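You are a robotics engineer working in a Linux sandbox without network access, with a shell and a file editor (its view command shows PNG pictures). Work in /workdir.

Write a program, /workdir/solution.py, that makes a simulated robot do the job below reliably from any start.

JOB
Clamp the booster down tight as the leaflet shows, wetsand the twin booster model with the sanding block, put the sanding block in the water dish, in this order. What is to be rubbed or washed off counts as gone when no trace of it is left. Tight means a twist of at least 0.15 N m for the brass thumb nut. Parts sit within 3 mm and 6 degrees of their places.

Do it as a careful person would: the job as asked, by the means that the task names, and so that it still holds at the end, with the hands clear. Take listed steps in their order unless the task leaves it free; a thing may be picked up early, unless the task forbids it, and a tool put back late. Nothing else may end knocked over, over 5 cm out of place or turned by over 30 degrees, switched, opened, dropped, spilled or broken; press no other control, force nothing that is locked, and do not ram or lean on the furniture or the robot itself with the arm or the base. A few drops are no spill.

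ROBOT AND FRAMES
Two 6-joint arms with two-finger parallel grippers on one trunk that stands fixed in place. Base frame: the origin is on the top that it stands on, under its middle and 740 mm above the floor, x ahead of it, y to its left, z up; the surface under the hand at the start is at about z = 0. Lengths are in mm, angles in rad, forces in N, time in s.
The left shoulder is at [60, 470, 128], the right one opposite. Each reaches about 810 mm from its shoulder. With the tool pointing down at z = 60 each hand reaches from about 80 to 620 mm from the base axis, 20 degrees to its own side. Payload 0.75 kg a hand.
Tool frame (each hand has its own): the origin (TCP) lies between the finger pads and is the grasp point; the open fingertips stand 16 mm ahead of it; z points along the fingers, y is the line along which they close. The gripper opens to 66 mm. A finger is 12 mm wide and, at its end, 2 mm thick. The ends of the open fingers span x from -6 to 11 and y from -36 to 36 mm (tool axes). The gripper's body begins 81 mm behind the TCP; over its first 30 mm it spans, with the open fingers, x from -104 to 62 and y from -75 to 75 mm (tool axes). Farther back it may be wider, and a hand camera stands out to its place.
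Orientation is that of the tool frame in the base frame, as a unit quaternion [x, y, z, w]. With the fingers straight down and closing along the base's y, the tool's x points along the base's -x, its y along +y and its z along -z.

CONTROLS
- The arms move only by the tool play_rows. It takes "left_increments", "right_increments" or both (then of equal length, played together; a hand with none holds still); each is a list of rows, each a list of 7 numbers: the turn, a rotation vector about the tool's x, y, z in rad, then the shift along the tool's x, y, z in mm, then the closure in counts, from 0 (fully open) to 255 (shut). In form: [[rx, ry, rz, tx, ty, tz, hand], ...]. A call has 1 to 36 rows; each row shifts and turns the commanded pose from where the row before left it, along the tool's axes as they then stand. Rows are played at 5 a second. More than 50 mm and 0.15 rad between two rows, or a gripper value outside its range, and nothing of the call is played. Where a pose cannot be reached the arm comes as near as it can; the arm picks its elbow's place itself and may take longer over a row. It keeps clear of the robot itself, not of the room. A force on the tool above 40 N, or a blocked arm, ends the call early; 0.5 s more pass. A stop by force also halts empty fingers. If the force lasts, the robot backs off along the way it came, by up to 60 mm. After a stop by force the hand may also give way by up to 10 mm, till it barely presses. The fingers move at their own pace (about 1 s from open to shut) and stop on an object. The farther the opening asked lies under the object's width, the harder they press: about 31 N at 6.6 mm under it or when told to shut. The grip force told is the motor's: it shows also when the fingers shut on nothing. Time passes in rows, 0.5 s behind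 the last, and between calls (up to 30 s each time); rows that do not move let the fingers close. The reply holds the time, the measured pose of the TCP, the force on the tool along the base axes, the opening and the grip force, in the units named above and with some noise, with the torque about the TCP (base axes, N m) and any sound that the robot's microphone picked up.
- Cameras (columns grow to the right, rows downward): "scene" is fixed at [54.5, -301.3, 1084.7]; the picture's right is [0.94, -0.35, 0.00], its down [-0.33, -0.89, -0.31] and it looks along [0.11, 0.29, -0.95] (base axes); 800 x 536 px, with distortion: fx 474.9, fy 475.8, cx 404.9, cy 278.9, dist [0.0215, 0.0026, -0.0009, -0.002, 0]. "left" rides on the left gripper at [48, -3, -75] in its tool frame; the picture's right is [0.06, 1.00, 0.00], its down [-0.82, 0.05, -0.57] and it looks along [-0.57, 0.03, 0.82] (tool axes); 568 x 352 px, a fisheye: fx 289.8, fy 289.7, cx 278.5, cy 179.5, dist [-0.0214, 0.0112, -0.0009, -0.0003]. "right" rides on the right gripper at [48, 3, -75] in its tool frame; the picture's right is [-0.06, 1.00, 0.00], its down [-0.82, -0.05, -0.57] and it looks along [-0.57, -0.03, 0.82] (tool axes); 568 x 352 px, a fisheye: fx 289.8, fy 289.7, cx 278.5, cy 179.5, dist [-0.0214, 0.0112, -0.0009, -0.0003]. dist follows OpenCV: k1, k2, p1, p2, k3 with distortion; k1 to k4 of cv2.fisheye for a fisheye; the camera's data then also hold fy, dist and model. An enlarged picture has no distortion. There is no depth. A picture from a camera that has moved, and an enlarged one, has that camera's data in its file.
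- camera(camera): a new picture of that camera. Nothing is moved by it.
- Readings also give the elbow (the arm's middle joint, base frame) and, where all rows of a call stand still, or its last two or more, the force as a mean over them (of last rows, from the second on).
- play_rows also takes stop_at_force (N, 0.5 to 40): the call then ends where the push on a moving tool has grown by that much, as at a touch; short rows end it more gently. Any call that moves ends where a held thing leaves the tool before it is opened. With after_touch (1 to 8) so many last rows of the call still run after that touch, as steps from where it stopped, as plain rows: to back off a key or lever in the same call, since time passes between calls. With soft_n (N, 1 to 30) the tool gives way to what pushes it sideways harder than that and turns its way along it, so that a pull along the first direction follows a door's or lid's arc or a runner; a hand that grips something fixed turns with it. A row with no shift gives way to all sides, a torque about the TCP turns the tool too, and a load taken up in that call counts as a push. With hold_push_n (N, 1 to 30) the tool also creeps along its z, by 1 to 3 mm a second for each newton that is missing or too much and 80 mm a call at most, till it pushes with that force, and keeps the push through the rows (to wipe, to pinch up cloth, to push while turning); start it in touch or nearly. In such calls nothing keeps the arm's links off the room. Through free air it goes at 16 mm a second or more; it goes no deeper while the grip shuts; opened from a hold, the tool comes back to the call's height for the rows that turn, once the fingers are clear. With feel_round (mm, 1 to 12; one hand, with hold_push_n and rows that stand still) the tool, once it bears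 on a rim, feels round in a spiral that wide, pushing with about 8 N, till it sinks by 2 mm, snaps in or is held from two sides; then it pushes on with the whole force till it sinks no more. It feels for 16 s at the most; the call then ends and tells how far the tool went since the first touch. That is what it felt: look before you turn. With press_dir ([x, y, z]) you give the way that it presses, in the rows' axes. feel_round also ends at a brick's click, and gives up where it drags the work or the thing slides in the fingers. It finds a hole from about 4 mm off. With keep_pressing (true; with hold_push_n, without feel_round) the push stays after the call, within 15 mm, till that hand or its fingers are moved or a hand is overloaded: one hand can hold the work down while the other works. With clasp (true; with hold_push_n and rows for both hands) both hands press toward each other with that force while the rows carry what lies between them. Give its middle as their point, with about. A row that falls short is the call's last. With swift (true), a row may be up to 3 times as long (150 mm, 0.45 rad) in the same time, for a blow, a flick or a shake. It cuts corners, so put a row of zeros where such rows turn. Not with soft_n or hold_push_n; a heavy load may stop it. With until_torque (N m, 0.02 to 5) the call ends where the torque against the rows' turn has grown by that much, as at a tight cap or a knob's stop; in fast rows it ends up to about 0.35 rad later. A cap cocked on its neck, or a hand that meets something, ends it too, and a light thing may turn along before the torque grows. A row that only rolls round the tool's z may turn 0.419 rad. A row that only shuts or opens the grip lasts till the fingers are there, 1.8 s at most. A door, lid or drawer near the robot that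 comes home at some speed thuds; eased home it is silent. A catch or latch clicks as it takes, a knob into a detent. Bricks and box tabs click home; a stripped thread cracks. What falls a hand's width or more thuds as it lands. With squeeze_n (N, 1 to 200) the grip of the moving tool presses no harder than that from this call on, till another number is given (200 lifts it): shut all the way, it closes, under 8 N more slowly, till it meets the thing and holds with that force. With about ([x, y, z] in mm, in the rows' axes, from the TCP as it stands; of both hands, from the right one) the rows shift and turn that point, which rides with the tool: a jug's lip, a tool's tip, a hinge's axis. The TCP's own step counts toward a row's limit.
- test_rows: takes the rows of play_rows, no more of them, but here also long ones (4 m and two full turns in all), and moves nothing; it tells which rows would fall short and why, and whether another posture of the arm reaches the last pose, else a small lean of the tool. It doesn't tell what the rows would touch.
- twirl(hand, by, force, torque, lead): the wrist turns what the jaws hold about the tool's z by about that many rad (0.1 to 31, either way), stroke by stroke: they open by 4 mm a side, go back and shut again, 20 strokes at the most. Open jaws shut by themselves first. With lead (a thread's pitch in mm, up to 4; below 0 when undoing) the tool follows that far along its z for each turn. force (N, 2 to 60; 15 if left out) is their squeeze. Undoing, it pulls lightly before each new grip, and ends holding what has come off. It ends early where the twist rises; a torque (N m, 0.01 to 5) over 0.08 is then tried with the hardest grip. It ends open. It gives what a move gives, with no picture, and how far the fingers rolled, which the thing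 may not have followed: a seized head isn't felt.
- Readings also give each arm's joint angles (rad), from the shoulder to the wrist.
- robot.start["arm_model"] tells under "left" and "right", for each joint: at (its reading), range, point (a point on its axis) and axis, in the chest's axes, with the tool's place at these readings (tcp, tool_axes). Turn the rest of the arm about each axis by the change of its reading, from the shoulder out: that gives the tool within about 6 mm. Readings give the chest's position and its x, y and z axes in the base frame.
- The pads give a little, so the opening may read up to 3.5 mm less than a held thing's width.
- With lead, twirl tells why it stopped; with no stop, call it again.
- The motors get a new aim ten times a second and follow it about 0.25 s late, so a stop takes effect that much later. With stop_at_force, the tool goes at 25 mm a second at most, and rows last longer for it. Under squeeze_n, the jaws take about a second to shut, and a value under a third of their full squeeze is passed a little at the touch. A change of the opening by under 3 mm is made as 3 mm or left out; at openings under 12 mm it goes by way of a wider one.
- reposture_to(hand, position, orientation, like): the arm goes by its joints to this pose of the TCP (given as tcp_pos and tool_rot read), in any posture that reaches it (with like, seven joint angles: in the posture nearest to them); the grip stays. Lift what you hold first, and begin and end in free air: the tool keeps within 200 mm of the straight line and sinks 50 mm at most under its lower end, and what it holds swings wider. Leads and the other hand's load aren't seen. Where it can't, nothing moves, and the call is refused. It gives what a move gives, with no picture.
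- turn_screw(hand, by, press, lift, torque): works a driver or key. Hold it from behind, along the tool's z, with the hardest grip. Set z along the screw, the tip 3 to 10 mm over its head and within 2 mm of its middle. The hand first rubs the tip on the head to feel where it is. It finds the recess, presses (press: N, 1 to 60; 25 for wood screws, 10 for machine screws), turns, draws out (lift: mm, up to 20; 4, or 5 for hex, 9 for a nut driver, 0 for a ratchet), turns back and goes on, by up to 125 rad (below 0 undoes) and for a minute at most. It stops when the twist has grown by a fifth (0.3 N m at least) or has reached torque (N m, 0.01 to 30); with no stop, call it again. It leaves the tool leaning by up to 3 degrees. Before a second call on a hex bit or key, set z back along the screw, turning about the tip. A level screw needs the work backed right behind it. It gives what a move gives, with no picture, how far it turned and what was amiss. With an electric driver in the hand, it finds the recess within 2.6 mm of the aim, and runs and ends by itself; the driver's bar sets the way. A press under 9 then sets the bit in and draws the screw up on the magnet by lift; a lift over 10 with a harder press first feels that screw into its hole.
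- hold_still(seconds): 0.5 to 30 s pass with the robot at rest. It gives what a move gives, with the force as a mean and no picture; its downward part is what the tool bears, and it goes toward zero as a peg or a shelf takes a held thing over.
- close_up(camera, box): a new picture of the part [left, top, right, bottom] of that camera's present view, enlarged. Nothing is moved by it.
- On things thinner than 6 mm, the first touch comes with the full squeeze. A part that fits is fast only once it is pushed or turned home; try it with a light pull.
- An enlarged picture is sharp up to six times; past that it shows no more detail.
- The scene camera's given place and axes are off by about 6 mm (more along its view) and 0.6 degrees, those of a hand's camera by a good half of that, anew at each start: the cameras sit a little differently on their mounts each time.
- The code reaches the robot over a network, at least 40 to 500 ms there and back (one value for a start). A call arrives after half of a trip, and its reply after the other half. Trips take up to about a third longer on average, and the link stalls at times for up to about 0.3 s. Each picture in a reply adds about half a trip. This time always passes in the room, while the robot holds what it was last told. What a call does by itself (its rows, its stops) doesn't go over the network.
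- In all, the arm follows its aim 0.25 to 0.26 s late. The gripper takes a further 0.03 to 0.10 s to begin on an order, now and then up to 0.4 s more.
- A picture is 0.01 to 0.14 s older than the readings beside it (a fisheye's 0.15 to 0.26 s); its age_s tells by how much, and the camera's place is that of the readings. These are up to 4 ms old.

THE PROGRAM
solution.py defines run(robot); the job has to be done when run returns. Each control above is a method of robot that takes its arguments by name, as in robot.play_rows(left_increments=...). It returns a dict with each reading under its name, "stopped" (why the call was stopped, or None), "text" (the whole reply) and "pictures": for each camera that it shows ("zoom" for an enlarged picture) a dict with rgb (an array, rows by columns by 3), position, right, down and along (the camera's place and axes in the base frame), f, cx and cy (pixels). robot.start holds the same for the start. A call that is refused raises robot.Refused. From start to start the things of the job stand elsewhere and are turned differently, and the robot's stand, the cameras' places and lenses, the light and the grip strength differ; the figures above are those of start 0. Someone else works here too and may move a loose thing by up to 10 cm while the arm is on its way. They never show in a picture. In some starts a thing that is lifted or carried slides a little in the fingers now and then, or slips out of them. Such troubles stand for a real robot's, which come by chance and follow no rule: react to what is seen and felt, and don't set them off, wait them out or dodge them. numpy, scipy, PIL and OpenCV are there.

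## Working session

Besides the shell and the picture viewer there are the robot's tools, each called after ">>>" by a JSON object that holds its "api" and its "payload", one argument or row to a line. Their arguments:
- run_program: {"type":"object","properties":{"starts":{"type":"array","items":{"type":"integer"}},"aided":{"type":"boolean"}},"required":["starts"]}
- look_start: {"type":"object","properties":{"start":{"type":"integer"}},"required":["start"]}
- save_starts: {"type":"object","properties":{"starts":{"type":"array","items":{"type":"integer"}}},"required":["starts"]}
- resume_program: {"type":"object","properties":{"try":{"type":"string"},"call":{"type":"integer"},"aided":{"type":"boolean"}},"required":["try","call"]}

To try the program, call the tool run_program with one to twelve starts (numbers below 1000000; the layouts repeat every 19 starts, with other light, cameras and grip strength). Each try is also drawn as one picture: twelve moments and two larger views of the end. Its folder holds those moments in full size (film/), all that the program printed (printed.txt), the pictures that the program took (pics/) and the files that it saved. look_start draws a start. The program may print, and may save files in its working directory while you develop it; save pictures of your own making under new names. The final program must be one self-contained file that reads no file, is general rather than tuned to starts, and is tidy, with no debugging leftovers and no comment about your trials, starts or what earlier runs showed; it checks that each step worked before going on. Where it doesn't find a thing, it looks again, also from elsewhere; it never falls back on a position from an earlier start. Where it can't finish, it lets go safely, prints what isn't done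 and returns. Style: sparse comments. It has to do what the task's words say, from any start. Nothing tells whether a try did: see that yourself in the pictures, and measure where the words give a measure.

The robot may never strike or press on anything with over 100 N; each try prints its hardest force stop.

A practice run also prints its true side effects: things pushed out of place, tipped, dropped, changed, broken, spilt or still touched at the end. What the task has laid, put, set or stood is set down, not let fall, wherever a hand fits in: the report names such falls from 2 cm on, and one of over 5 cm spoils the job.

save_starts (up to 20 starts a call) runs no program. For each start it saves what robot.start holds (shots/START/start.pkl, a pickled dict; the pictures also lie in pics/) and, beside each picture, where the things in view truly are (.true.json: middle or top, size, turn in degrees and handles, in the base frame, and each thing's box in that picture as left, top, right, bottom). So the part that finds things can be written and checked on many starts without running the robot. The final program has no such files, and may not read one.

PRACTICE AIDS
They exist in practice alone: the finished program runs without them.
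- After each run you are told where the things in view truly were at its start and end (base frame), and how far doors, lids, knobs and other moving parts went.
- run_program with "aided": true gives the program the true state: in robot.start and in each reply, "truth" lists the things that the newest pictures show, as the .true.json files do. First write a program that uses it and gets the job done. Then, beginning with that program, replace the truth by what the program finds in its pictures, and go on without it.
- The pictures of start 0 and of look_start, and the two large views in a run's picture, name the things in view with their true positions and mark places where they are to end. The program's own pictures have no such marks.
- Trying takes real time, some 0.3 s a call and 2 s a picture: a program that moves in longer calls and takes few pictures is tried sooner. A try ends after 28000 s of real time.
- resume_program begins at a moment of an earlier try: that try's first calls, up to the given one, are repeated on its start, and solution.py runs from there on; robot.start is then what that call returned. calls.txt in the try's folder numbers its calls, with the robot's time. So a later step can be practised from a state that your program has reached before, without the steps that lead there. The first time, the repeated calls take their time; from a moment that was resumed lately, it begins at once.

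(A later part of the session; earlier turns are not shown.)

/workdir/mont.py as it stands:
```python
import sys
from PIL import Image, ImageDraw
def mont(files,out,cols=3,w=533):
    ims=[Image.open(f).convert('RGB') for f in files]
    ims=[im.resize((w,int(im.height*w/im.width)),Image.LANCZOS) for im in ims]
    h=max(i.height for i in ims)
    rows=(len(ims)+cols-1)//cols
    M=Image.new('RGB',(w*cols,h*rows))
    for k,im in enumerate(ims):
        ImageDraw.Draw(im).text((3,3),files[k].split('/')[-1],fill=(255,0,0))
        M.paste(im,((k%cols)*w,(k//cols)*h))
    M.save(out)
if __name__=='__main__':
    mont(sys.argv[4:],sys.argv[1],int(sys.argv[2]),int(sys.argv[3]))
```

View /workdir/v/a.png

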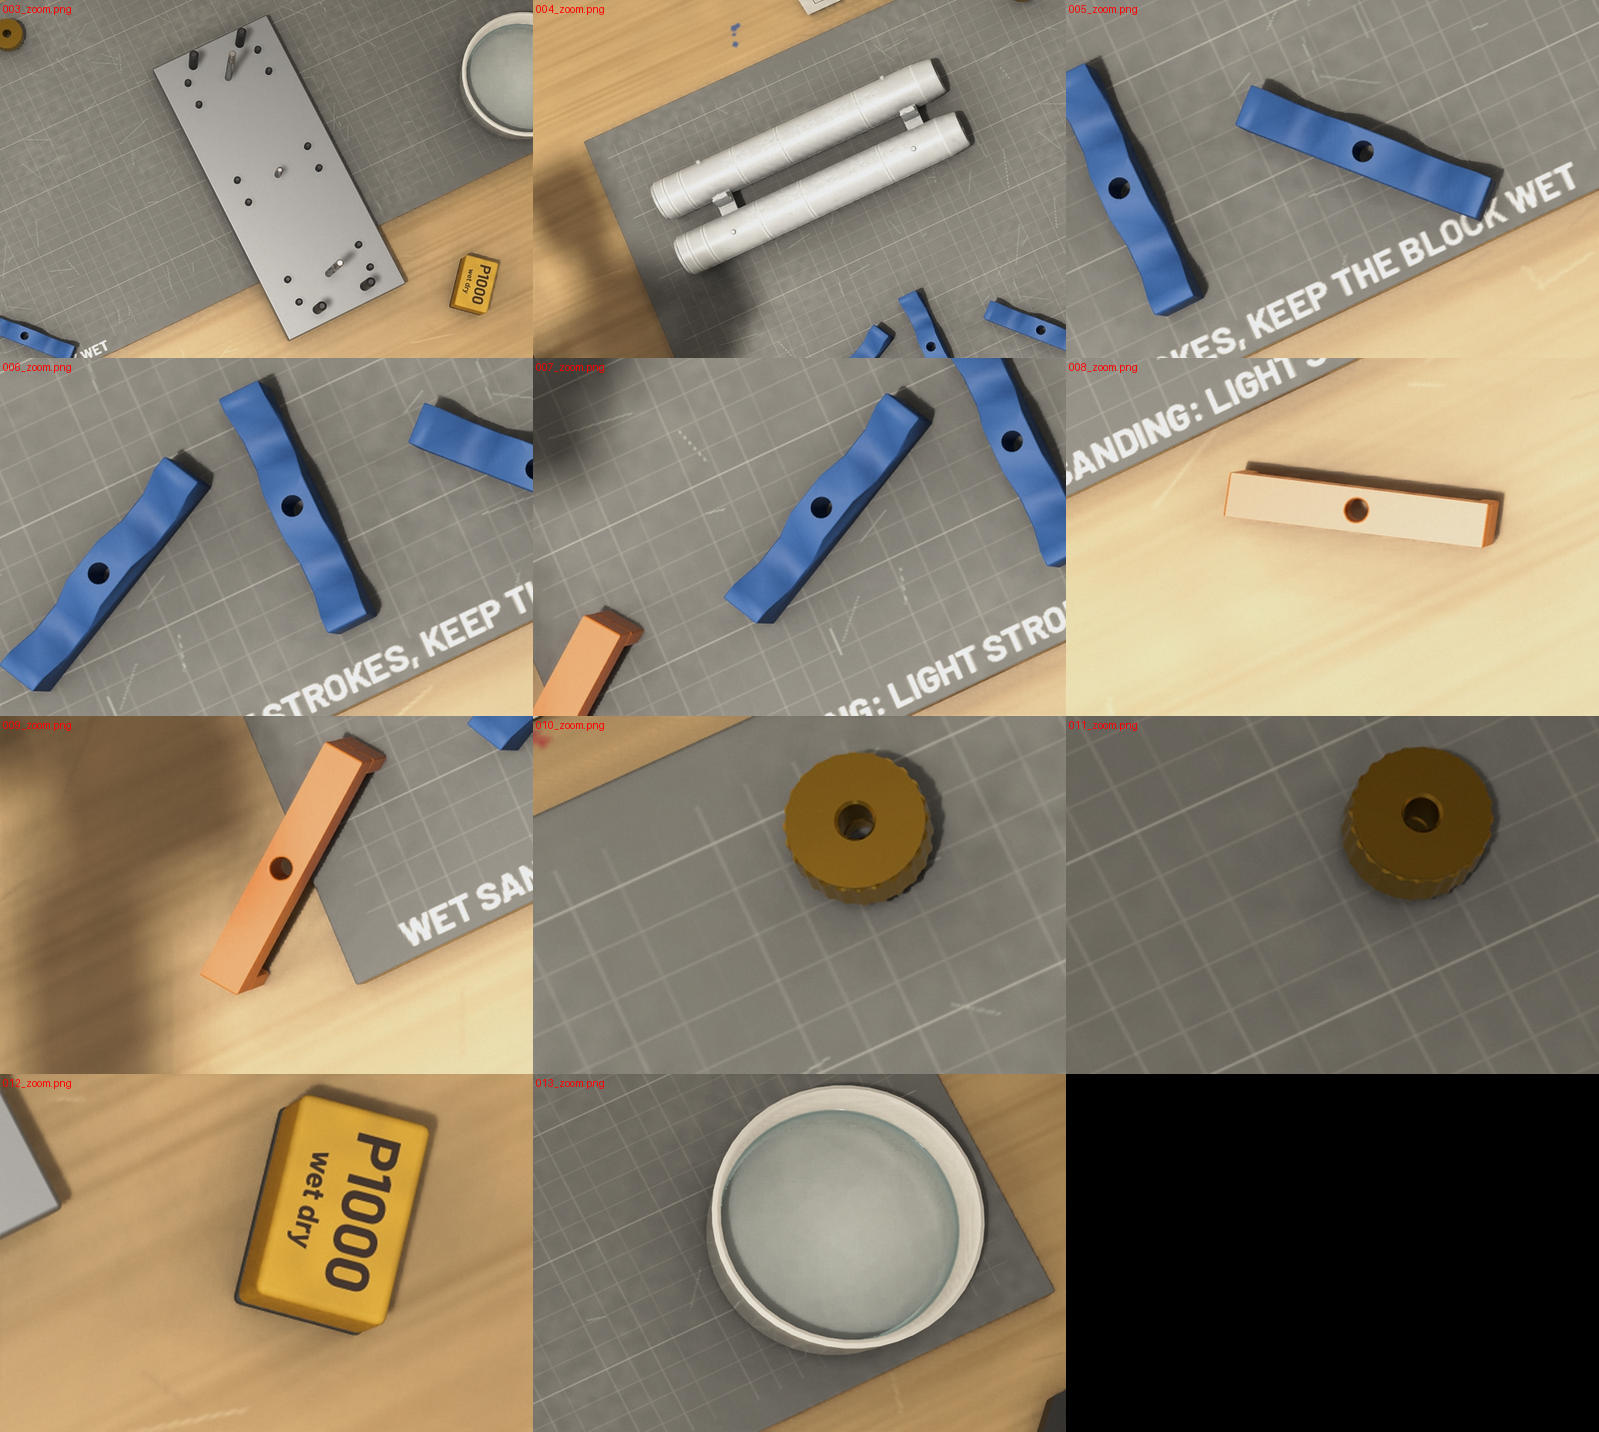

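```bash
cd /workdir; cat > solution.py <<'E'
import numpy as np, cv2, pickle

def proj(pic,P):
    d=np.array(P,float)-pic['position']
    x,y,z=d@pic['right'],d@pic['down'],d@pic['along']
    return pic['cx']+pic['f']*x/z, pic['cy']+pic['f']*y/z

def run(robot):
    s=robot.start
    r=robot.play_rows(left_increments=[[0,0,0,5,25,-5,0]]*10,right_increments=[[0,0,0,0,-35,-5,0]]*10)
    r=robot.camera(camera='scene')
    pic=r['pictures']['scene']
    for (dx,zz) in ((30,170),(-50,60)):
       for yy in (150,50,-50,-150):
          u,v=proj(pic,[635+dx,-50+yy,zz])
          r=robot.close_up(camera='scene',box=[int(u-50),int(max(0,v-50)),int(u+50),int(v+50)])
E
```

```text
(no output)
```

>>> {"api": "run_program", "payload": {
  "starts": [1]
}}

```text
start 1: the program ran to its end; ended at 3 s after 10 calls; force stops 0; side effects: none; picture: runs/004_start1/film.png
truly, at the start (base frame, mm): cradle plate middle [275.0, -152.0, 51.0], turned 1.0 degrees; twin booster model middle [425.0, 200.0, 24.0], turned -90.0 degrees; blue saddle middle [242.0, 98.0, 19.0], turned -47.0 degrees; blue saddle middle [265.0, 174.0, 19.0], turned -89.0 degrees; blue saddle middle [272.0, 239.0, 19.0], turned -153.0 degrees; orange clamp bar middle [155.0, 215.0, 11.0], turned -32.0 degrees; orange clamp bar middle [243.0, 351.0, 15.0], turned 36.0 degrees; brass thumb nut middle [487.0, 4.0, 16.0], turned -114.0 degrees; brass thumb nut middle [425.0, -386.0, 16.0], turned -151.0 degrees; sanding block middle [120.0, -261.0, 12.0], turned 139.0 degrees; wet dish top [260.0, -376.0, 13.0], turned -22.0 degrees; sanding board middle [360.0, -50.0, 4.0], turned -90.0 degrees; water dish middle [260.0, -376.0, 24.0], turned -22.0 degrees; cradle leaflet middle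 [635.0, -50.0, 133.0], turned -90.0 degrees
truly, at the end (base frame, mm): cradle plate middle [275.0, -152.0, 51.0], turned 1.0 degrees; twin booster model middle [425.0, 200.0, 24.0], turned -90.0 degrees; blue saddle middle [242.0, 98.0, 19.0], turned -47.0 degrees; blue saddle middle [265.0, 174.0, 19.0], turned -89.0 degrees; blue saddle middle [272.0, 239.0, 19.0], turned -153.0 degrees; orange clamp bar middle [155.0, 215.0, 11.0], turned -32.0 degrees; orange clamp bar middle [243.0, 351.0, 15.0], turned 36.0 degrees; brass thumb nut middle [487.0, 4.0, 16.0], turned -114.0 degrees; brass thumb nut middle [425.0, -386.0, 16.0], turned -151.0 degrees; sanding block middle [120.0, -261.0, 12.0], turned 139.0 degrees; wet dish top [260.0, -376.0, 13.0], turned -22.0 degrees; water dish middle [260.0, -376.0, 24.0], turned -22.0 degrees; folded blue t-shirt middle [387.0, 540.0, 31.0], turned -89.0 degrees; folded blue t-shirt middle [397.0, 544.0, 10.0], turned -91.0 degrees
```

```bash
cd /workdir; python3 mont.py v/a.png 3 640 runs/004_start1/pics/*zoom*.png
```

```text
(no output)
```

View /workdir/v/a.png

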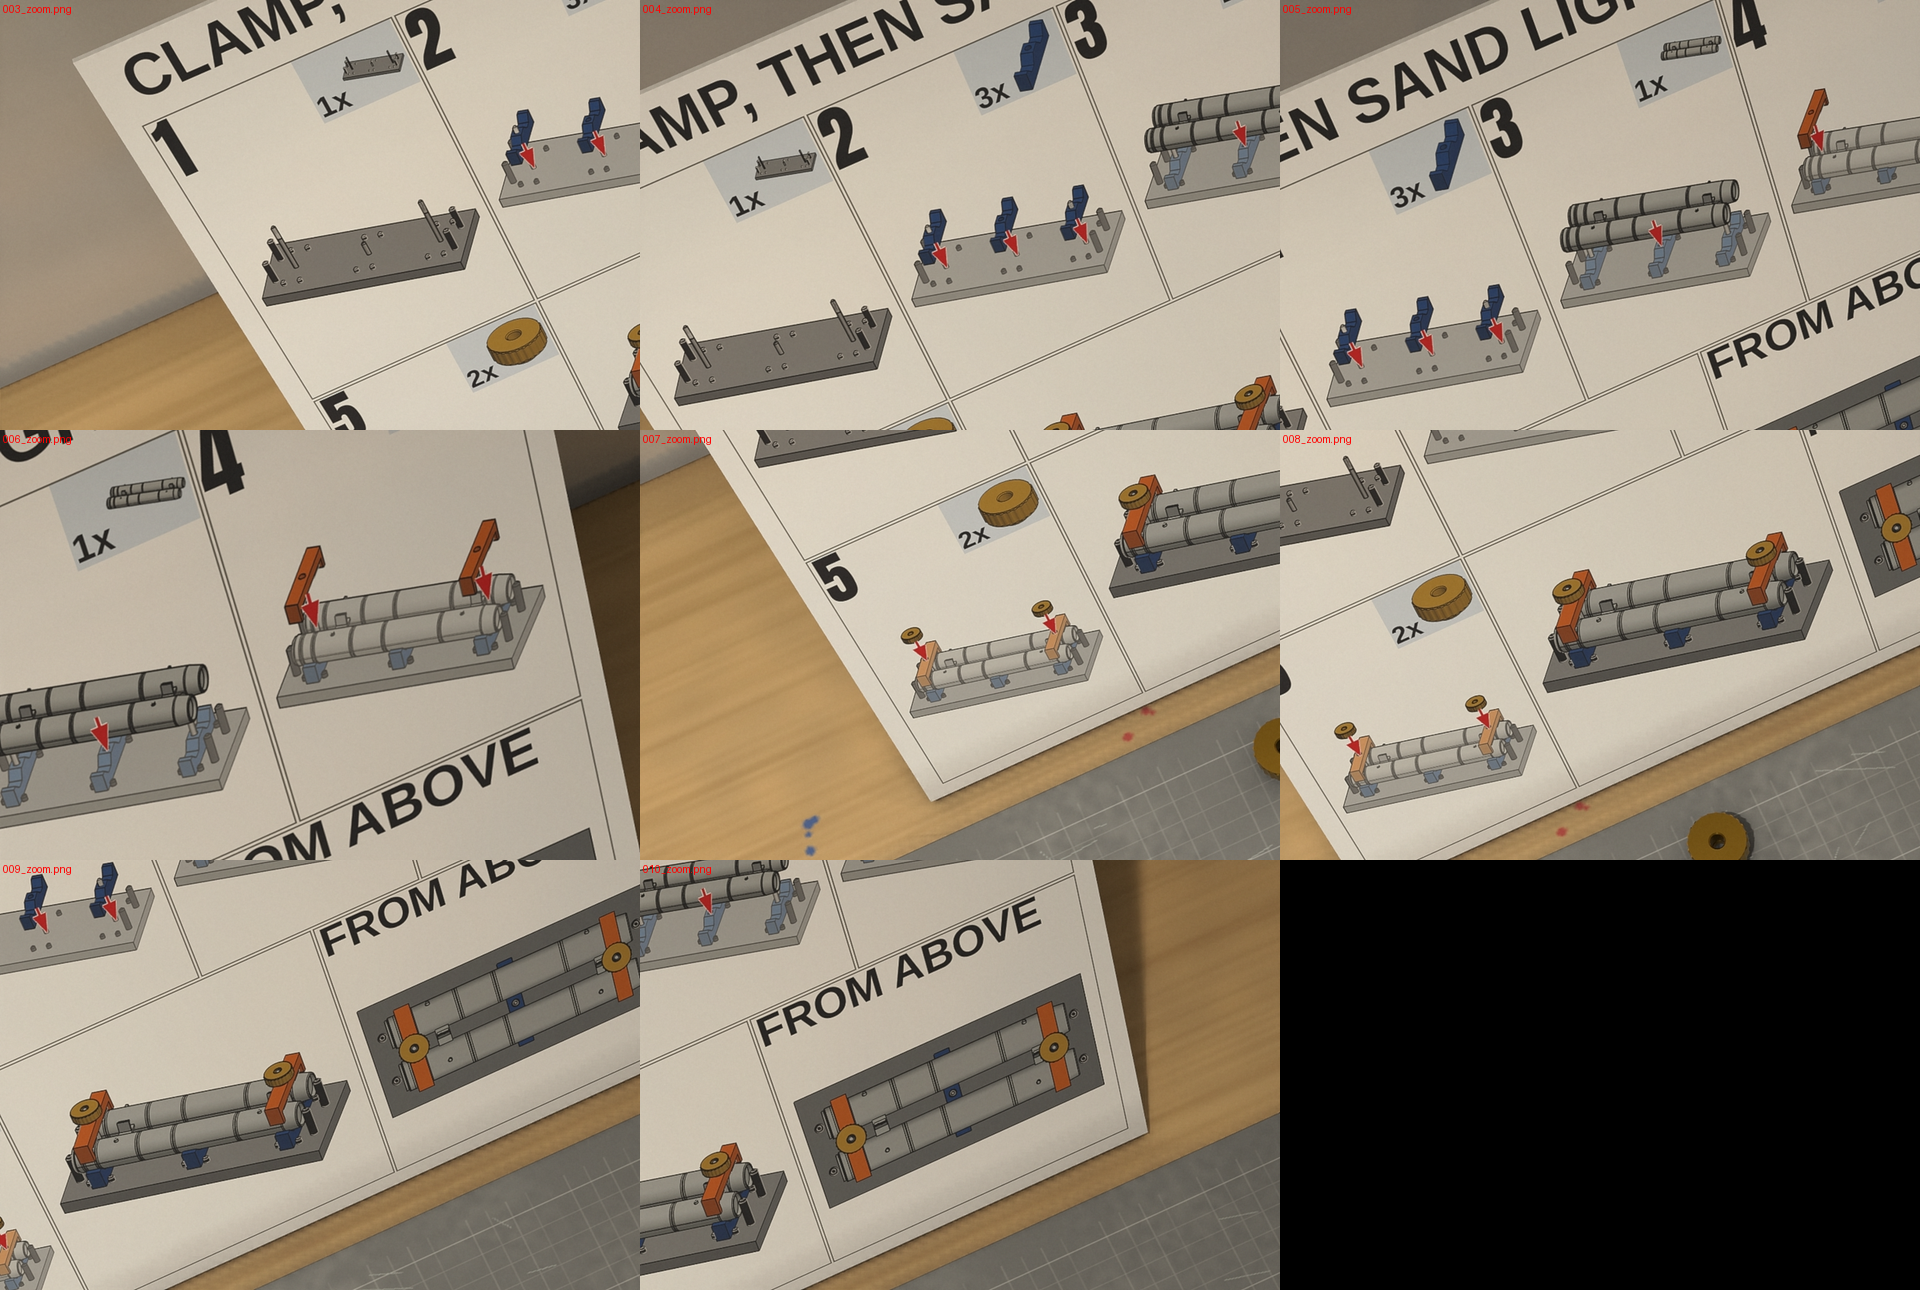

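```bash
cd /workdir; mkdir -p src; cat > src/base0.py <<'E'
import numpy as np, cv2, pickle, time
from scipy.spatial.transform import Rotation as Rot
np.set_printoptions(precision=2,suppress=True,linewidth=200)
def rv(v): return Rot.from_rotvec(v).as_matrix()
def logr(R): return Rot.from_matrix(R).as_rotvec()
DOWN=np.diag([-1.,1,-1])
def down(yaw,pitch=0.):
    return rv([0,0,np.radians(yaw)])@rv([0,np.radians(pitch),0])@DOWN
class Arm:
    def __init__(s,robot,name,st):
        s.r=robot;s.n=name;s.upd(st);s.cp=s.p.copy();s.cR=s.R.copy();s.g=0
    def upd(s,st):
        s.st=st;s.p=np.array(st[s.n+'_tcp_pos'],float);s.R=Rot.from_quat(st[s.n+'_tool_rot']).as_matrix()
        s.q=np.array(st[s.n+'_joint angles']);s.f=np.array(st[s.n+'_force']);s.gap=st[s.n+'_finger_gap']
    def rows(s,p,R,step=30,ang=.12):
        w=logr(s.cR.T@R);d=np.array(p)-s.cp
        n=int(max(1,np.ceil(np.linalg.norm(d)/step),np.ceil(np.linalg.norm(w)/ang)))
        out=[];Rc=s.cR
        for i in range(n):
            out.append([*(w/n),*(Rc.T@d/n),s.g]);Rc=Rc@rv(w/n)
        return out
    def go(s,p,R=None,step=30,ang=.12,**kw):
        R=s.cR if R is None else R
        rows=s.rows(p,R,step,ang)
        for i in range(0,len(rows),36):
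            st=s.r.play_rows(**{s.n+'_increments':[[float(x) for x in r] for r in rows[i:i+36]]},**kw)
        s.upd(st);s.cp=np.array(p,float);s.cR=R
        print(s.n,'cmd',s.cp,'err',s.p-s.cp,np.degrees(logr(s.R@s.cR.T)),'f',s.f,'gap',s.gap,st['stopped'],'t',st['t'])
        return st
    def grip(s,g,**kw):
        s.g=g
        st=s.r.play_rows(**{s.n+'_increments':[[0,0,0,0,0,0,g]]},**kw);s.upd(st)
        print(s.n,'grip',g,s.gap,st[s.n+'_grip_force'],'t',st['t'])
        return st
def proj(pic,P):
    d=np.array(P,float)-pic['position']
    x,y,z=d@pic['right'],d@pic['down'],d@pic['along']
    if pic.get('model')=='fisheye':
        r=np.hypot(x,y);th=np.arctan2(r,z)
        return pic['cx']+pic['f']*th*x/r, pic['cy']+pic['f']*th*y/r
    return pic['cx']+pic['f']*x/z, pic['cy']+pic['f']*y/z
E
cat src/base0.py - > solution.py <<'E'
def run(robot):
    L=Arm(robot,'left',robot.start);Rr=Arm(robot,'right',robot.start)
    def shots(a,boxes=()):
        robot.hold_still(seconds=.5)
        robot.camera(camera=a.n)
        for b in boxes: robot.close_up(camera=a.n,box=b)
    L.go([400,200,150],down(0))
    shots(L,[[100,20,468,250]])
    L.go([425,200,90],down(0))
    shots(L,[[80,40,284,180],[284,40,488,180],[220,60,340,140]])
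    for d in ([1,0,0],[1,0,0],[1,0,0],[1,0,0],[-1,0,0],[-1,0,0],[-1,0,0],[-1,0,0],[0,1,0],[0,1,0],[0,1,0],[0,-1,0],[0,-1,0],[0,-1,0],[0,0,1],[0,0,1],[0,0,1],[0,0,-1],[0,0,-1],[0,0,-1]):
        L.go(L.cp+d)
    L.go([425,200,150],down(0))
    L.go([240,174,150],down(0))
    L.go([240,174,60],down(0))
    shots(L,[[150,60,420,240]])
    L.go([240,174,150],down(-90))
    L.go([265,195,50],down(-90,-25))
    shots(L,[[150,60,420,240]])
    L.go([265,195,150],down(-90))
    L.go([155,215,150],down(-32))
    L.go([135,228,45],down(-32,-25))
    shots(L,[[150,60,420,240]])
    L.go([155,300,200],down(-32))
    Rr.go([275,-152,240],down(0))
    shots(Rr,[[150,0,420,200]])
    Rr.go([275,-190,200],down(90))
    shots(Rr)
    Rr.go([275,-220,110],down(90,-25))
    shots(Rr,[[60,60,284,240],[284,60,508,240]])
    print(Rr.st['text'])
E
```

```text
(no output)
```

>>> {"api": "run_program", "payload": {
  "starts": [1],
  "aided": true
}}

```text
start 1: the program ran to its end; ended at 49 s after 60 calls; force stops 0; side effects: none; picture: runs/005_start1/film.png
truly, at the start (base frame, mm): cradle plate middle [275.0, -152.0, 51.0], turned 1.0 degrees; twin booster model middle [425.0, 200.0, 24.0], turned -90.0 degrees; blue saddle middle [242.0, 98.0, 19.0], turned -47.0 degrees; blue saddle middle [265.0, 174.0, 19.0], turned -89.0 degrees; blue saddle middle [272.0, 239.0, 19.0], turned -153.0 degrees; orange clamp bar middle [155.0, 215.0, 11.0], turned -32.0 degrees; orange clamp bar middle [243.0, 351.0, 15.0], turned 36.0 degrees; brass thumb nut middle [487.0, 4.0, 16.0], turned -114.0 degrees; brass thumb nut middle [425.0, -386.0, 16.0], turned -151.0 degrees; sanding block middle [120.0, -261.0, 12.0], turned 139.0 degrees; wet dish top [260.0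, -376.0, 13.0], turned -22.0 degrees; sanding board middle [360.0, -50.0, 4.0], turned -90.0 degrees; water dish middle [260.0, -376.0, 24.0], turned -22.0 degrees; cradle leaflet middle [635.0, -50.0, 133.0], turned -90.0 degrees
truly, at the end (base frame, mm): cradle plate middle [275.0, -152.0, 51.0], turned 1.0 degrees; twin booster model middle [425.0, 200.0, 24.0], turned -90.0 degrees; blue saddle middle [242.0, 98.0, 19.0], turned -47.0 degrees; blue saddle middle [265.0, 174.0, 19.0], turned -89.0 degrees; blue saddle middle [272.0, 239.0, 19.0], turned -153.0 degrees; orange clamp bar middle [155.0, 215.0, 11.0], turned -32.0 degrees; orange clamp bar middle [243.0, 351.0, 15.0], turned 36.0 degrees; brass thumb nut middle [487.0, 4.0, 16.0], turned -114.0 degrees; brass thumb nut middle [425.0, -386.0, 16.0], turned -151.0 degrees; sanding block middle [120.0, -261.0, 12.0], turned 139.0 degrees; wet dish top [260.0, -376.0, 13.0], turned -22.0 degrees; water dish middle [260.0, -376.0, 24.0], turned -22.0 degrees; sanding board middle [360.0, -50.0, 4.0], turned -90.0 degrees; folded blue t-shirt middle [387.0, 540.0, 31.0], turned -89.0 degrees; cradle leaflet middle [635.0, -50.0, 133.0], turned -90.0 degrees; folded blue t-shirt middle [397.0, 544.0, 10.0], turned -91.0 degrees
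2 -1.8] gap 66.0 None t 17.4
left cmd [425. 200.  93.] err [-0.9  1.7 -3.6] [0.   0.69 0.  ] f [-2.5  1.7 -1.9] gap 66.0 None t 18.2
left cmd [425. 200.  92.] err [-0.9  1.6 -2.5] [0.   0.69 0.  ] f [-0.5  0.6 -1.5] gap 66.0 None t 18.9
left cmd [425. 200.  91.] err [-0.8  1.5 -1.4] [0.   0.69 0.  ] f [0.1 0.2 0.4] gap 66.0 None t 19.7
left cmd [425. 200.  90.] err [-0.4  0.7 -0.2] [-0.23  0.34  0.  ] f [ 2.8 -1.5  1.3] gap 66.0 None t 20.4
left cmd [425. 200. 150.] err [ -1.2   1.2 -10.4] [0.46 1.26 0.  ] f [ 1.5 -0.7 -3.1] gap 66.0 None t 21.4
left cmd [240. 174. 150.] err [ 1.   0.9 -3.3] [0.34 0.46 0.  ] f [ 4.  -5.2  1.1] gap 66.0 None t 23.4
left cmd [240. 174.  60.] err [ 2.5 -0.3  7.3] [-0.57 -0.23  0.23] f [-0.4 -0.5  1.9] gap 66.0 None t 24.5
left cmd [240. 174. 150.] err [ 0.2  1.7 -6.4] [1.05 0.41 0.49] f [ 1.3 -0.3 -2.5] gap 66.0 None t 29.1
left cmd [265. 195.  50.] err [ 0.9 -2.5  3.6] [-0.32 -0.54 -0.21] f [ 0.8 -0.3  2.2] gap 66.0 None t 30.5
left cmd [265. 195. 150.] err [ 0.   1.3 -0.5] [-0.57 -0.24  0.32] f [-2.1  4.  -1.4] gap 66.0 None t 33.2
left cmd [155. 215. 150.] err [ 1.5 -1.7 -1.5] [ 0.13 -0.39 -0.16] f [ 2.2 -4.8  0. ] gap 66.0 None t 35.6
left cmd [135. 228.  45.] err [ 2.4 -1.4  4.4] [-0.35 -0.23  0.55] f [-1.1 -0.1  3.1] gap 66.0 None t 36.9
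left cmd [155. 300. 200.] err [-1.  -0.9 -2.4] [-0.02 -0.47 -0.05] f [-0.6 -0.9 -2.9] gap 66.0 None t 39.9
right cmd [ 275. -152.  240.] err [ 2.5  3.4 -3.1] [-0.34  0.34  0.  ] f [4.2 5.9 1.5] gap 66.0 None t 40.8
right cmd [ 275. -190.  200.] err [ 1.   1.4 -3.2] [-0.49  0.32 -0.16] f [4.1 5.6 2.5] gap 66.0 None t 45.4
right cmd [ 275. -220.  110.] err [ 1.3  0.8 -1.5] [-0.43  0.17  0.37] f [ 4.5  4.  -0.3] gap 66.0 None t 47.9
t: 47.9
left_tcp_pos: [153.9, 299.7, 199.6]
left_tool_rot: [0.277, 0.961, 0.001, 0.003]
left_force: [-1.6, 0.8, -2.4]
left_wrist_torque: [-0.1, -0.09, 0.01]
left_finger_gap: 66.0
left_grip_force: 0.2
left_joint angles: [1.072, -0.548, 0.0, 2.171, -0.005, 1.517, 0.51]
left_elbow: [10.0, 562.9, 415.0]
right_tcp_pos: [276.3, -219.2, 108.5]
right_tool_rot: [0.693, -0.689, -0.152, -0.149]
right_force: [4.5, 4.0, -0.3]
right_wrist_torque: [-0.1, 0.03, 0.05]
right_finger_gap: 66.0
right_grip_force: 0.2
right_joint angles: [0.658, -0.159, 0.0, 2.229, 0.456, 0.859, -1.183]
right_elbow: [69.0, -462.9, 434.1]
right joints allow a turn about the tool's z of: [4.189, -1.745]
chest position: [-0.1, -0.1, 128.2]
chest axes: [[1.0, 0.0, 0.0], [0.0, 1.0, 0.0], [0.0, 0.0, 1.0]]
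```

```bash
cd /workdir; d=$(ls -d runs/* | tail -1); cat $d/printed.txt | head -40; python3 mont.py v/a.png 4 480 $(ls $d/pics/*.png | grep -v 000_)
```

```text
left cmd [400. 200. 150.] err [-0.7 -2.3  5.7] [-0.34 -0.34  0.23] f [ 1.  -0.2  1.7] gap 66.0 None t 1.6
left cmd [425. 200.  90.] err [-2.  -1.9  6.8] [-0.46 -0.11  0.11] f [-0.2 -0.3  1.9] gap 66.0 None t 4.0
left cmd [426. 200.  90.] err [-3.  -1.1  4.4] [-0.46  0.11  0.  ] f [-2.3  2.   1.1] gap 66.0 None t 6.1
left cmd [427. 200.  90.] err [-3.5 -0.7  3. ] [-0.34  0.23  0.  ] f [-4.   1.9  0.6] gap 66.0 None t 6.8
left cmd [428. 200.  90.] err [-4.3  0.1  1.4] [-0.23  0.34  0.  ] f [-4.9  4.7  0. ] gap 66.0 None t 7.6
left cmd [429. 200.  90.] err [-3.8 -0.4  1.3] [-0.23  0.34  0.  ] f [-5.7  3.8 -1.7] gap 66.0 None t 8.3
left cmd [428. 200.  90.] err [-2.5 -0.2  1.3] [-0.23  0.34  0.  ] f [-3.5  2.2  0.4] gap 66.0 None t 9.1
left cmd [427. 200.  90.] err [-1.5 -0.3  1.3] [-0.23  0.34  0.  ] f [ 0.  -0.1  1.7] gap 66.0 None t 9.9
left cmd [426. 200.  90.] err [-0.3 -0.4  1.2] [-0.34  0.23  0.  ] f [ 1.6 -1.2  1.2] gap 66.0 None t 10.6
left cmd [425. 200.  90.] err [0.4 0.1 0.3] [-0.23  0.34  0.  ] f [ 3.2 -1.4  1.3] gap 66.0 None t 11.4
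left cmd [425. 201.  90.] err [ 0.3 -0.9  0.2] [-0.23  0.34  0.  ] f [ 2.4 -2.2  0.5] gap 66.0 None t 12.1
left cmd [425. 202.  90.] err [-0.2 -1.6 -0.9] [-0.23  0.34  0.  ] f [ 2.8 -1.2 -0.1] gap 66.0 None t 12.9
left cmd [425. 203.  90.] err [-0.1 -1.7 -1. ] [-0.11  0.34  0.  ] f [ 3.6 -3.   1.5] gap 66.0 None t 13.6
left cmd [425. 202.  90.] err [ 0.  -0.4 -1.2] [-0.11  0.34  0.  ] f [ 2.3 -3.2  0.1] gap 66.0 None t 14.4
left cmd [425. 201.  90.] err [-0.1  0.7 -1.2] [-0.11  0.46  0.  ] f [ 1.7 -2.5 -0.2] gap 66.0 None t 15.2
left cmd [425. 200.  90.] err [-0.4  1.2 -1.2] [-0.11  0.46  0.11] f [-1.   1.6 -0.1] gap 66.0 None t 15.9
left cmd [425. 200.  91.] err [-0.5  1.1 -2.1] [-0.11  0.34  0.  ] f [-0.9  1.2 -1.1] gap 66.0 None t 16.7
left cmd [425. 200.  92.] err [-1.   1.4 -3.1] [0.   0.57 0.  ] f [-2.2  3.2 -1.8] gap 66.0 None t 17.4
left cmd [425. 200.  93.] err [-0.9  1.7 -3.6] [0.   0.69 0.  ] f [-2.5  1.7 -1.9] gap 66.0 None t 18.2
left cmd [425. 200.  92.] err [-0.9  1.6 -2.5] [0.   0.69 0.  ] f [-0.5  0.6 -1.5] gap 66.0 None t 18.9
left cmd [425. 200.  91.] err [-0.8  1.5 -1.4] [0.   0.69 0.  ] f [0.1 0.2 0.4] gap 66.0 None t 19.7
left cmd [425. 200.  90.] err [-0.4  0.7 -0.2] [-0.23  0.34  0.  ] f [ 2.8 -1.5  1.3] gap 66.0 None t 20.4
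left cmd [425. 200. 150.] err [ -1.2   1.2 -10.4] [0.46 1.26 0.  ] f [ 1.5 -0.7 -3.1] gap 66.0 None t 21.4
left cmd [240. 174. 150.] err [ 1.   0.9 -3.3] [0.34 0.46 0.  ] f [ 4.  -5.2  1.1] gap 66.0 None t 23.4
left cmd [240. 174.  60.] err [ 2.5 -0.3  7.3] [-0.57 -0.23  0.23] f [-0.4 -0.5  1.9] gap 66.0 None t 24.5
left cmd [240. 174. 150.] err [ 0.2  1.7 -6.4] [1.05 0.41 0.49] f [ 1.3 -0.3 -2.5] gap 66.0 None t 29.1
left cmd [265. 195.  50.] err [ 0.9 -2.5  3.6] [-0.32 -0.54 -0.21] f [ 0.8 -0.3  2.2] gap 66.0 None t 30.5
left cmd [265. 195. 150.] err [ 0.   1.3 -0.5] [-0.57 -0.24  0.32] f [-2.1  4.  -1.4] gap 66.0 None t 33.2
left cmd [155. 215. 150.] err [ 1.5 -1.7 -1.5] [ 0.13 -0.39 -0.16] f [ 2.2 -4.8  0. ] gap 66.0 None t 35.6
left cmd [135. 228.  45.] err [ 2.4 -1.4  4.4] [-0.35 -0.23  0.55] f [-1.1 -0.1  3.1] gap 66.0 None t 36.9
left cmd [155. 300. 200.] err [-1.  -0.9 -2.4] [-0.02 -0.47 -0.05] f [-0.6 -0.9 -2.9] gap 66.0 None t 39.9
right cmd [ 275. -152.  240.] err [ 2.5  3.4 -3.1] [-0.34  0.34  0.  ] f [4.2 5.9 1.5] gap 66.0 None t 40.8
right cmd [ 275. -190.  200.] err [ 1.   1.4 -3.2] [-0.49  0.32 -0.16] f [4.1 5.6 2.5] gap 66.0 None t 45.4
right cmd [ 275. -220.  110.] err [ 1.3  0.8 -1.5] [-0.43  0.17  0.37] f [ 4.5  4.  -0.3] gap 66.0 None t 47.9
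t: 47.9
left_tcp_pos: [153.9, 299.7, 199.6]
left_tool_rot: [0.277, 0.961, 0.001, 0.003]
left_force: [-1.6, 0.8, -2.4]
left_wrist_torque: [-0.1, -0.09, 0.01]
left_finger_gap: 66.0
```

View /workdir/v/a.png

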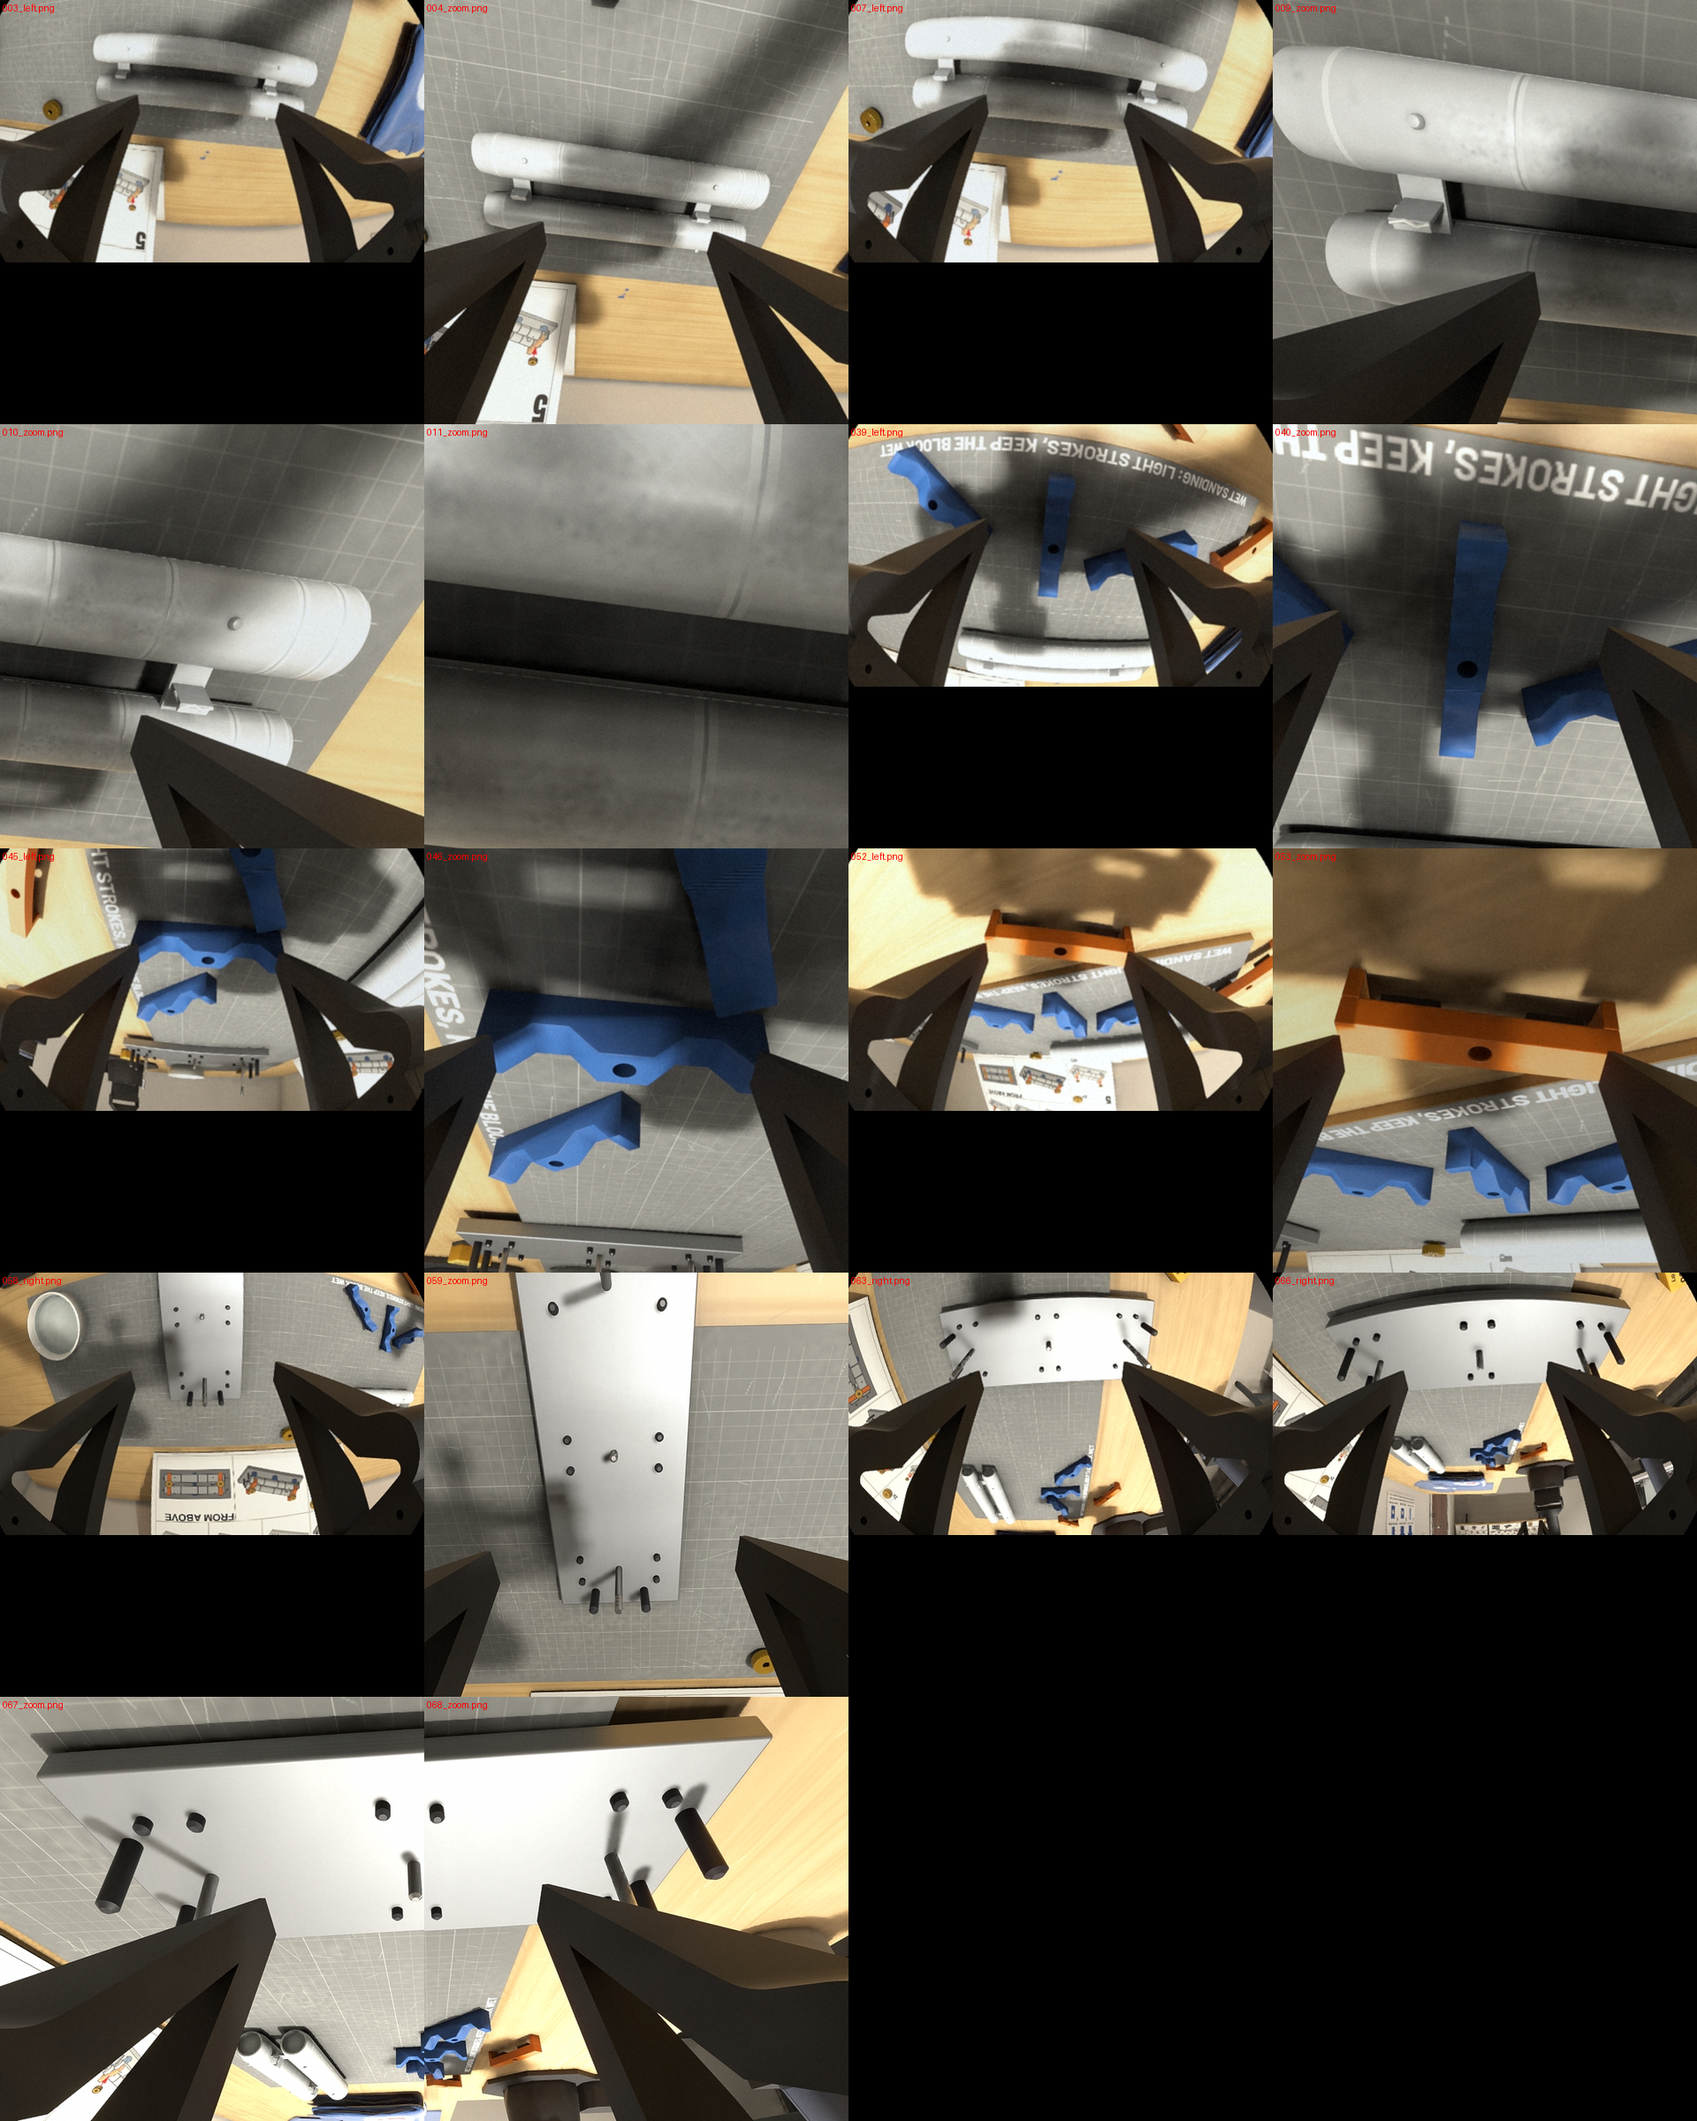

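```bash
cd /workdir; cat src/base0.py - > solution.py <<'E'
def run(robot):
    L=Arm(robot,'left',robot.start);Rr=Arm(robot,'right',robot.start)
    r=robot.play_rows(left_increments=[[0,0,0,15,25,-5,0]]*10,right_increments=[[0,0,0,0,-35,-5,0]]*10)
    pic=robot.camera(camera='scene')['pictures']['scene']
    b=[t for t in robot.start['truth'] if 'booster' in t['name']][0]['centre']
    for dy in (-75,0,75):
        u,v=proj(pic,[b[0],b[1]+dy,40])
        r=robot.close_up(camera='scene',box=[int(u-36),int(v-24),int(u+36),int(v+24)])
    u,v=proj(pic,[b[0],b[1],40])
    r=robot.close_up(camera='scene',box=[int(u-66),int(v-45),int(u+66),int(v+45)])
E
```

```text
(no output)
```

>>> {"api": "run_program", "payload": {
  "starts": [1,3],
  "aided": true
}}

```text
start 1: the program ran to its end; ended at 3 s after 6 calls; force stops 0; side effects: none; picture: runs/006_start1/film.png
truly, at the start (base frame, mm): cradle plate middle [275.0, -152.0, 51.0], turned 1.0 degrees; twin booster model middle [425.0, 200.0, 24.0], turned -90.0 degrees; blue saddle middle [242.0, 98.0, 19.0], turned -47.0 degrees; blue saddle middle [265.0, 174.0, 19.0], turned -89.0 degrees; blue saddle middle [272.0, 239.0, 19.0], turned -153.0 degrees; orange clamp bar middle [155.0, 215.0, 11.0], turned -32.0 degrees; orange clamp bar middle [243.0, 351.0, 15.0], turned 36.0 degrees; brass thumb nut middle [487.0, 4.0, 16.0], turned -114.0 degrees; brass thumb nut middle [425.0, -386.0, 16.0], turned -151.0 degrees; sanding block middle [120.0, -261.0, 12.0], turned 139.0 degrees; wet dish top [260.0, -376.0, 13.0], turned -22.0 degrees; sanding board middle [360.0, -50.0, 4.0], turned -90.0 degrees; water dish middle [260.0, -376.0, 24.0], turned -22.0 degrees; cradle leaflet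 middle [635.0, -50.0, 133.0], turned -90.0 degrees
truly, at the end (base frame, mm): cradle plate middle [275.0, -152.0, 51.0], turned 1.0 degrees; twin booster model middle [425.0, 200.0, 24.0], turned -90.0 degrees; blue saddle middle [242.0, 98.0, 19.0], turned -47.0 degrees; blue saddle middle [265.0, 174.0, 19.0], turned -89.0 degrees; blue saddle middle [272.0, 239.0, 19.0], turned -153.0 degrees; orange clamp bar middle [155.0, 215.0, 11.0], turned -32.0 degrees; orange clamp bar middle [243.0, 351.0, 15.0], turned 36.0 degrees; brass thumb nut middle [487.0, 4.0, 16.0], turned -114.0 degrees; brass thumb nut middle [425.0, -386.0, 16.0], turned -151.0 degrees; sanding block middle [120.0, -261.0, 12.0], turned 139.0 degrees; wet dish top [260.0, -376.0, 13.0], turned -22.0 degrees; water dish middle [260.0, -376.0, 24.0], turned -22.0 degrees; folded blue t-shirt middle [387.0, 540.0, 31.0], turned -89.0 degrees; folded blue t-shirt middle [397.0, 544.0, 10.0], turned -91.0 degrees

start 3: the program ran to its end; ended at 5 s after 6 calls; force stops 0; side effects: none; picture: runs/006_start3/film.png
truly, at the start (base frame, mm): cradle plate middle [313.0, -120.0, 52.0], turned -172.0 degrees; twin booster model middle [425.0, 100.0, 24.0], turned -90.0 degrees; blue saddle middle [321.0, 40.0, 19.0], turned -99.0 degrees; blue saddle middle [265.0, 74.0, 19.0], turned -89.0 degrees; blue saddle middle [113.0, 125.0, 11.0], turned 101.0 degrees; orange clamp bar middle [265.0, 174.0, 19.0], turned -90.0 degrees; orange clamp bar middle [265.0, 224.0, 19.0], turned -91.0 degrees; brass thumb nut middle [508.0, -148.0, 16.0], turned 119.0 degrees; brass thumb nut middle [474.0, -474.0, 16.0], turned -113.0 degrees; sanding block middle [182.0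, -282.0, 17.0], turned 65.0 degrees; wet dish top [284.0, -408.0, 13.0], turned -135.0 degrees; sanding board middle [360.0, -150.0, 4.0], turned -90.0 degrees; water dish middle [284.0, -408.0, 24.0], turned -135.0 degrees; cradle leaflet middle [635.0, -150.0, 133.0], turned -90.0 degrees; folded blue t-shirt middle [387.0, 440.0, 31.0], turned -89.0 degrees; folded blue t-shirt middle [397.0, 445.0, 10.0], turned -91.0 degrees
truly, at the end (base frame, mm): cradle plate middle [313.0, -120.0, 52.0], turned -172.0 degrees; twin booster model middle [425.0, 100.0, 24.0], turned -90.0 degrees; blue saddle middle [321.0, 40.0, 19.0], turned -99.0 degrees; blue saddle middle [265.0, 74.0, 19.0], turned -89.0 degrees; blue saddle middle [113.0, 125.0, 11.0], turned 101.0 degrees; orange clamp bar middle [265.0, 174.0, 19.0], turned -90.0 degrees; orange clamp bar middle [265.0, 224.0, 19.0], turned -91.0 degrees; brass thumb nut middle [508.0, -148.0, 16.0], turned 119.0 degrees; brass thumb nut middle [474.0, -474.0, 16.0], turned -113.0 degrees; sanding block middle [182.0, -282.0, 17.0], turned 65.0 degrees; wet dish top [284.0, -408.0, 13.0], turned -135.0 degrees; folded blue t-shirt middle [387.0, 440.0, 31.0], turned -89.0 degrees; folded blue t-shirt middle [397.0, 445.0, 10.0], turned -91.0 degrees; water dish middle [284.0, -408.0, 24.0], turned -135.0 degrees
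```

```bash
cd /workdir; python3 mont.py v/a.png 2 800 runs/006*/pics/*zoom.png  runs/007*/pics/00[46]_zoom.png
```

```text
Traceback (most recent call last):
  File "/workdir/mont.py", line 14, in <module>
    mont(sys.argv[4:],sys.argv[1],int(sys.argv[2]),int(sys.argv[3]))
    ~~~~^^^^^^^^^^^^^^^^^^^^^^^^^^^^^^^^^^^^^^^^^^^^^^^^^^^^^^^^^^^^
  File "/workdir/mont.py", line 4, in mont
    ims=[Image.open(f).convert('RGB') for f in files]
         ~~~~~~~~~~^^^
FileNotFoundError: [Errno 2] No such file or directory: 'runs/007*/pics/00[46]_zoom.png'
```

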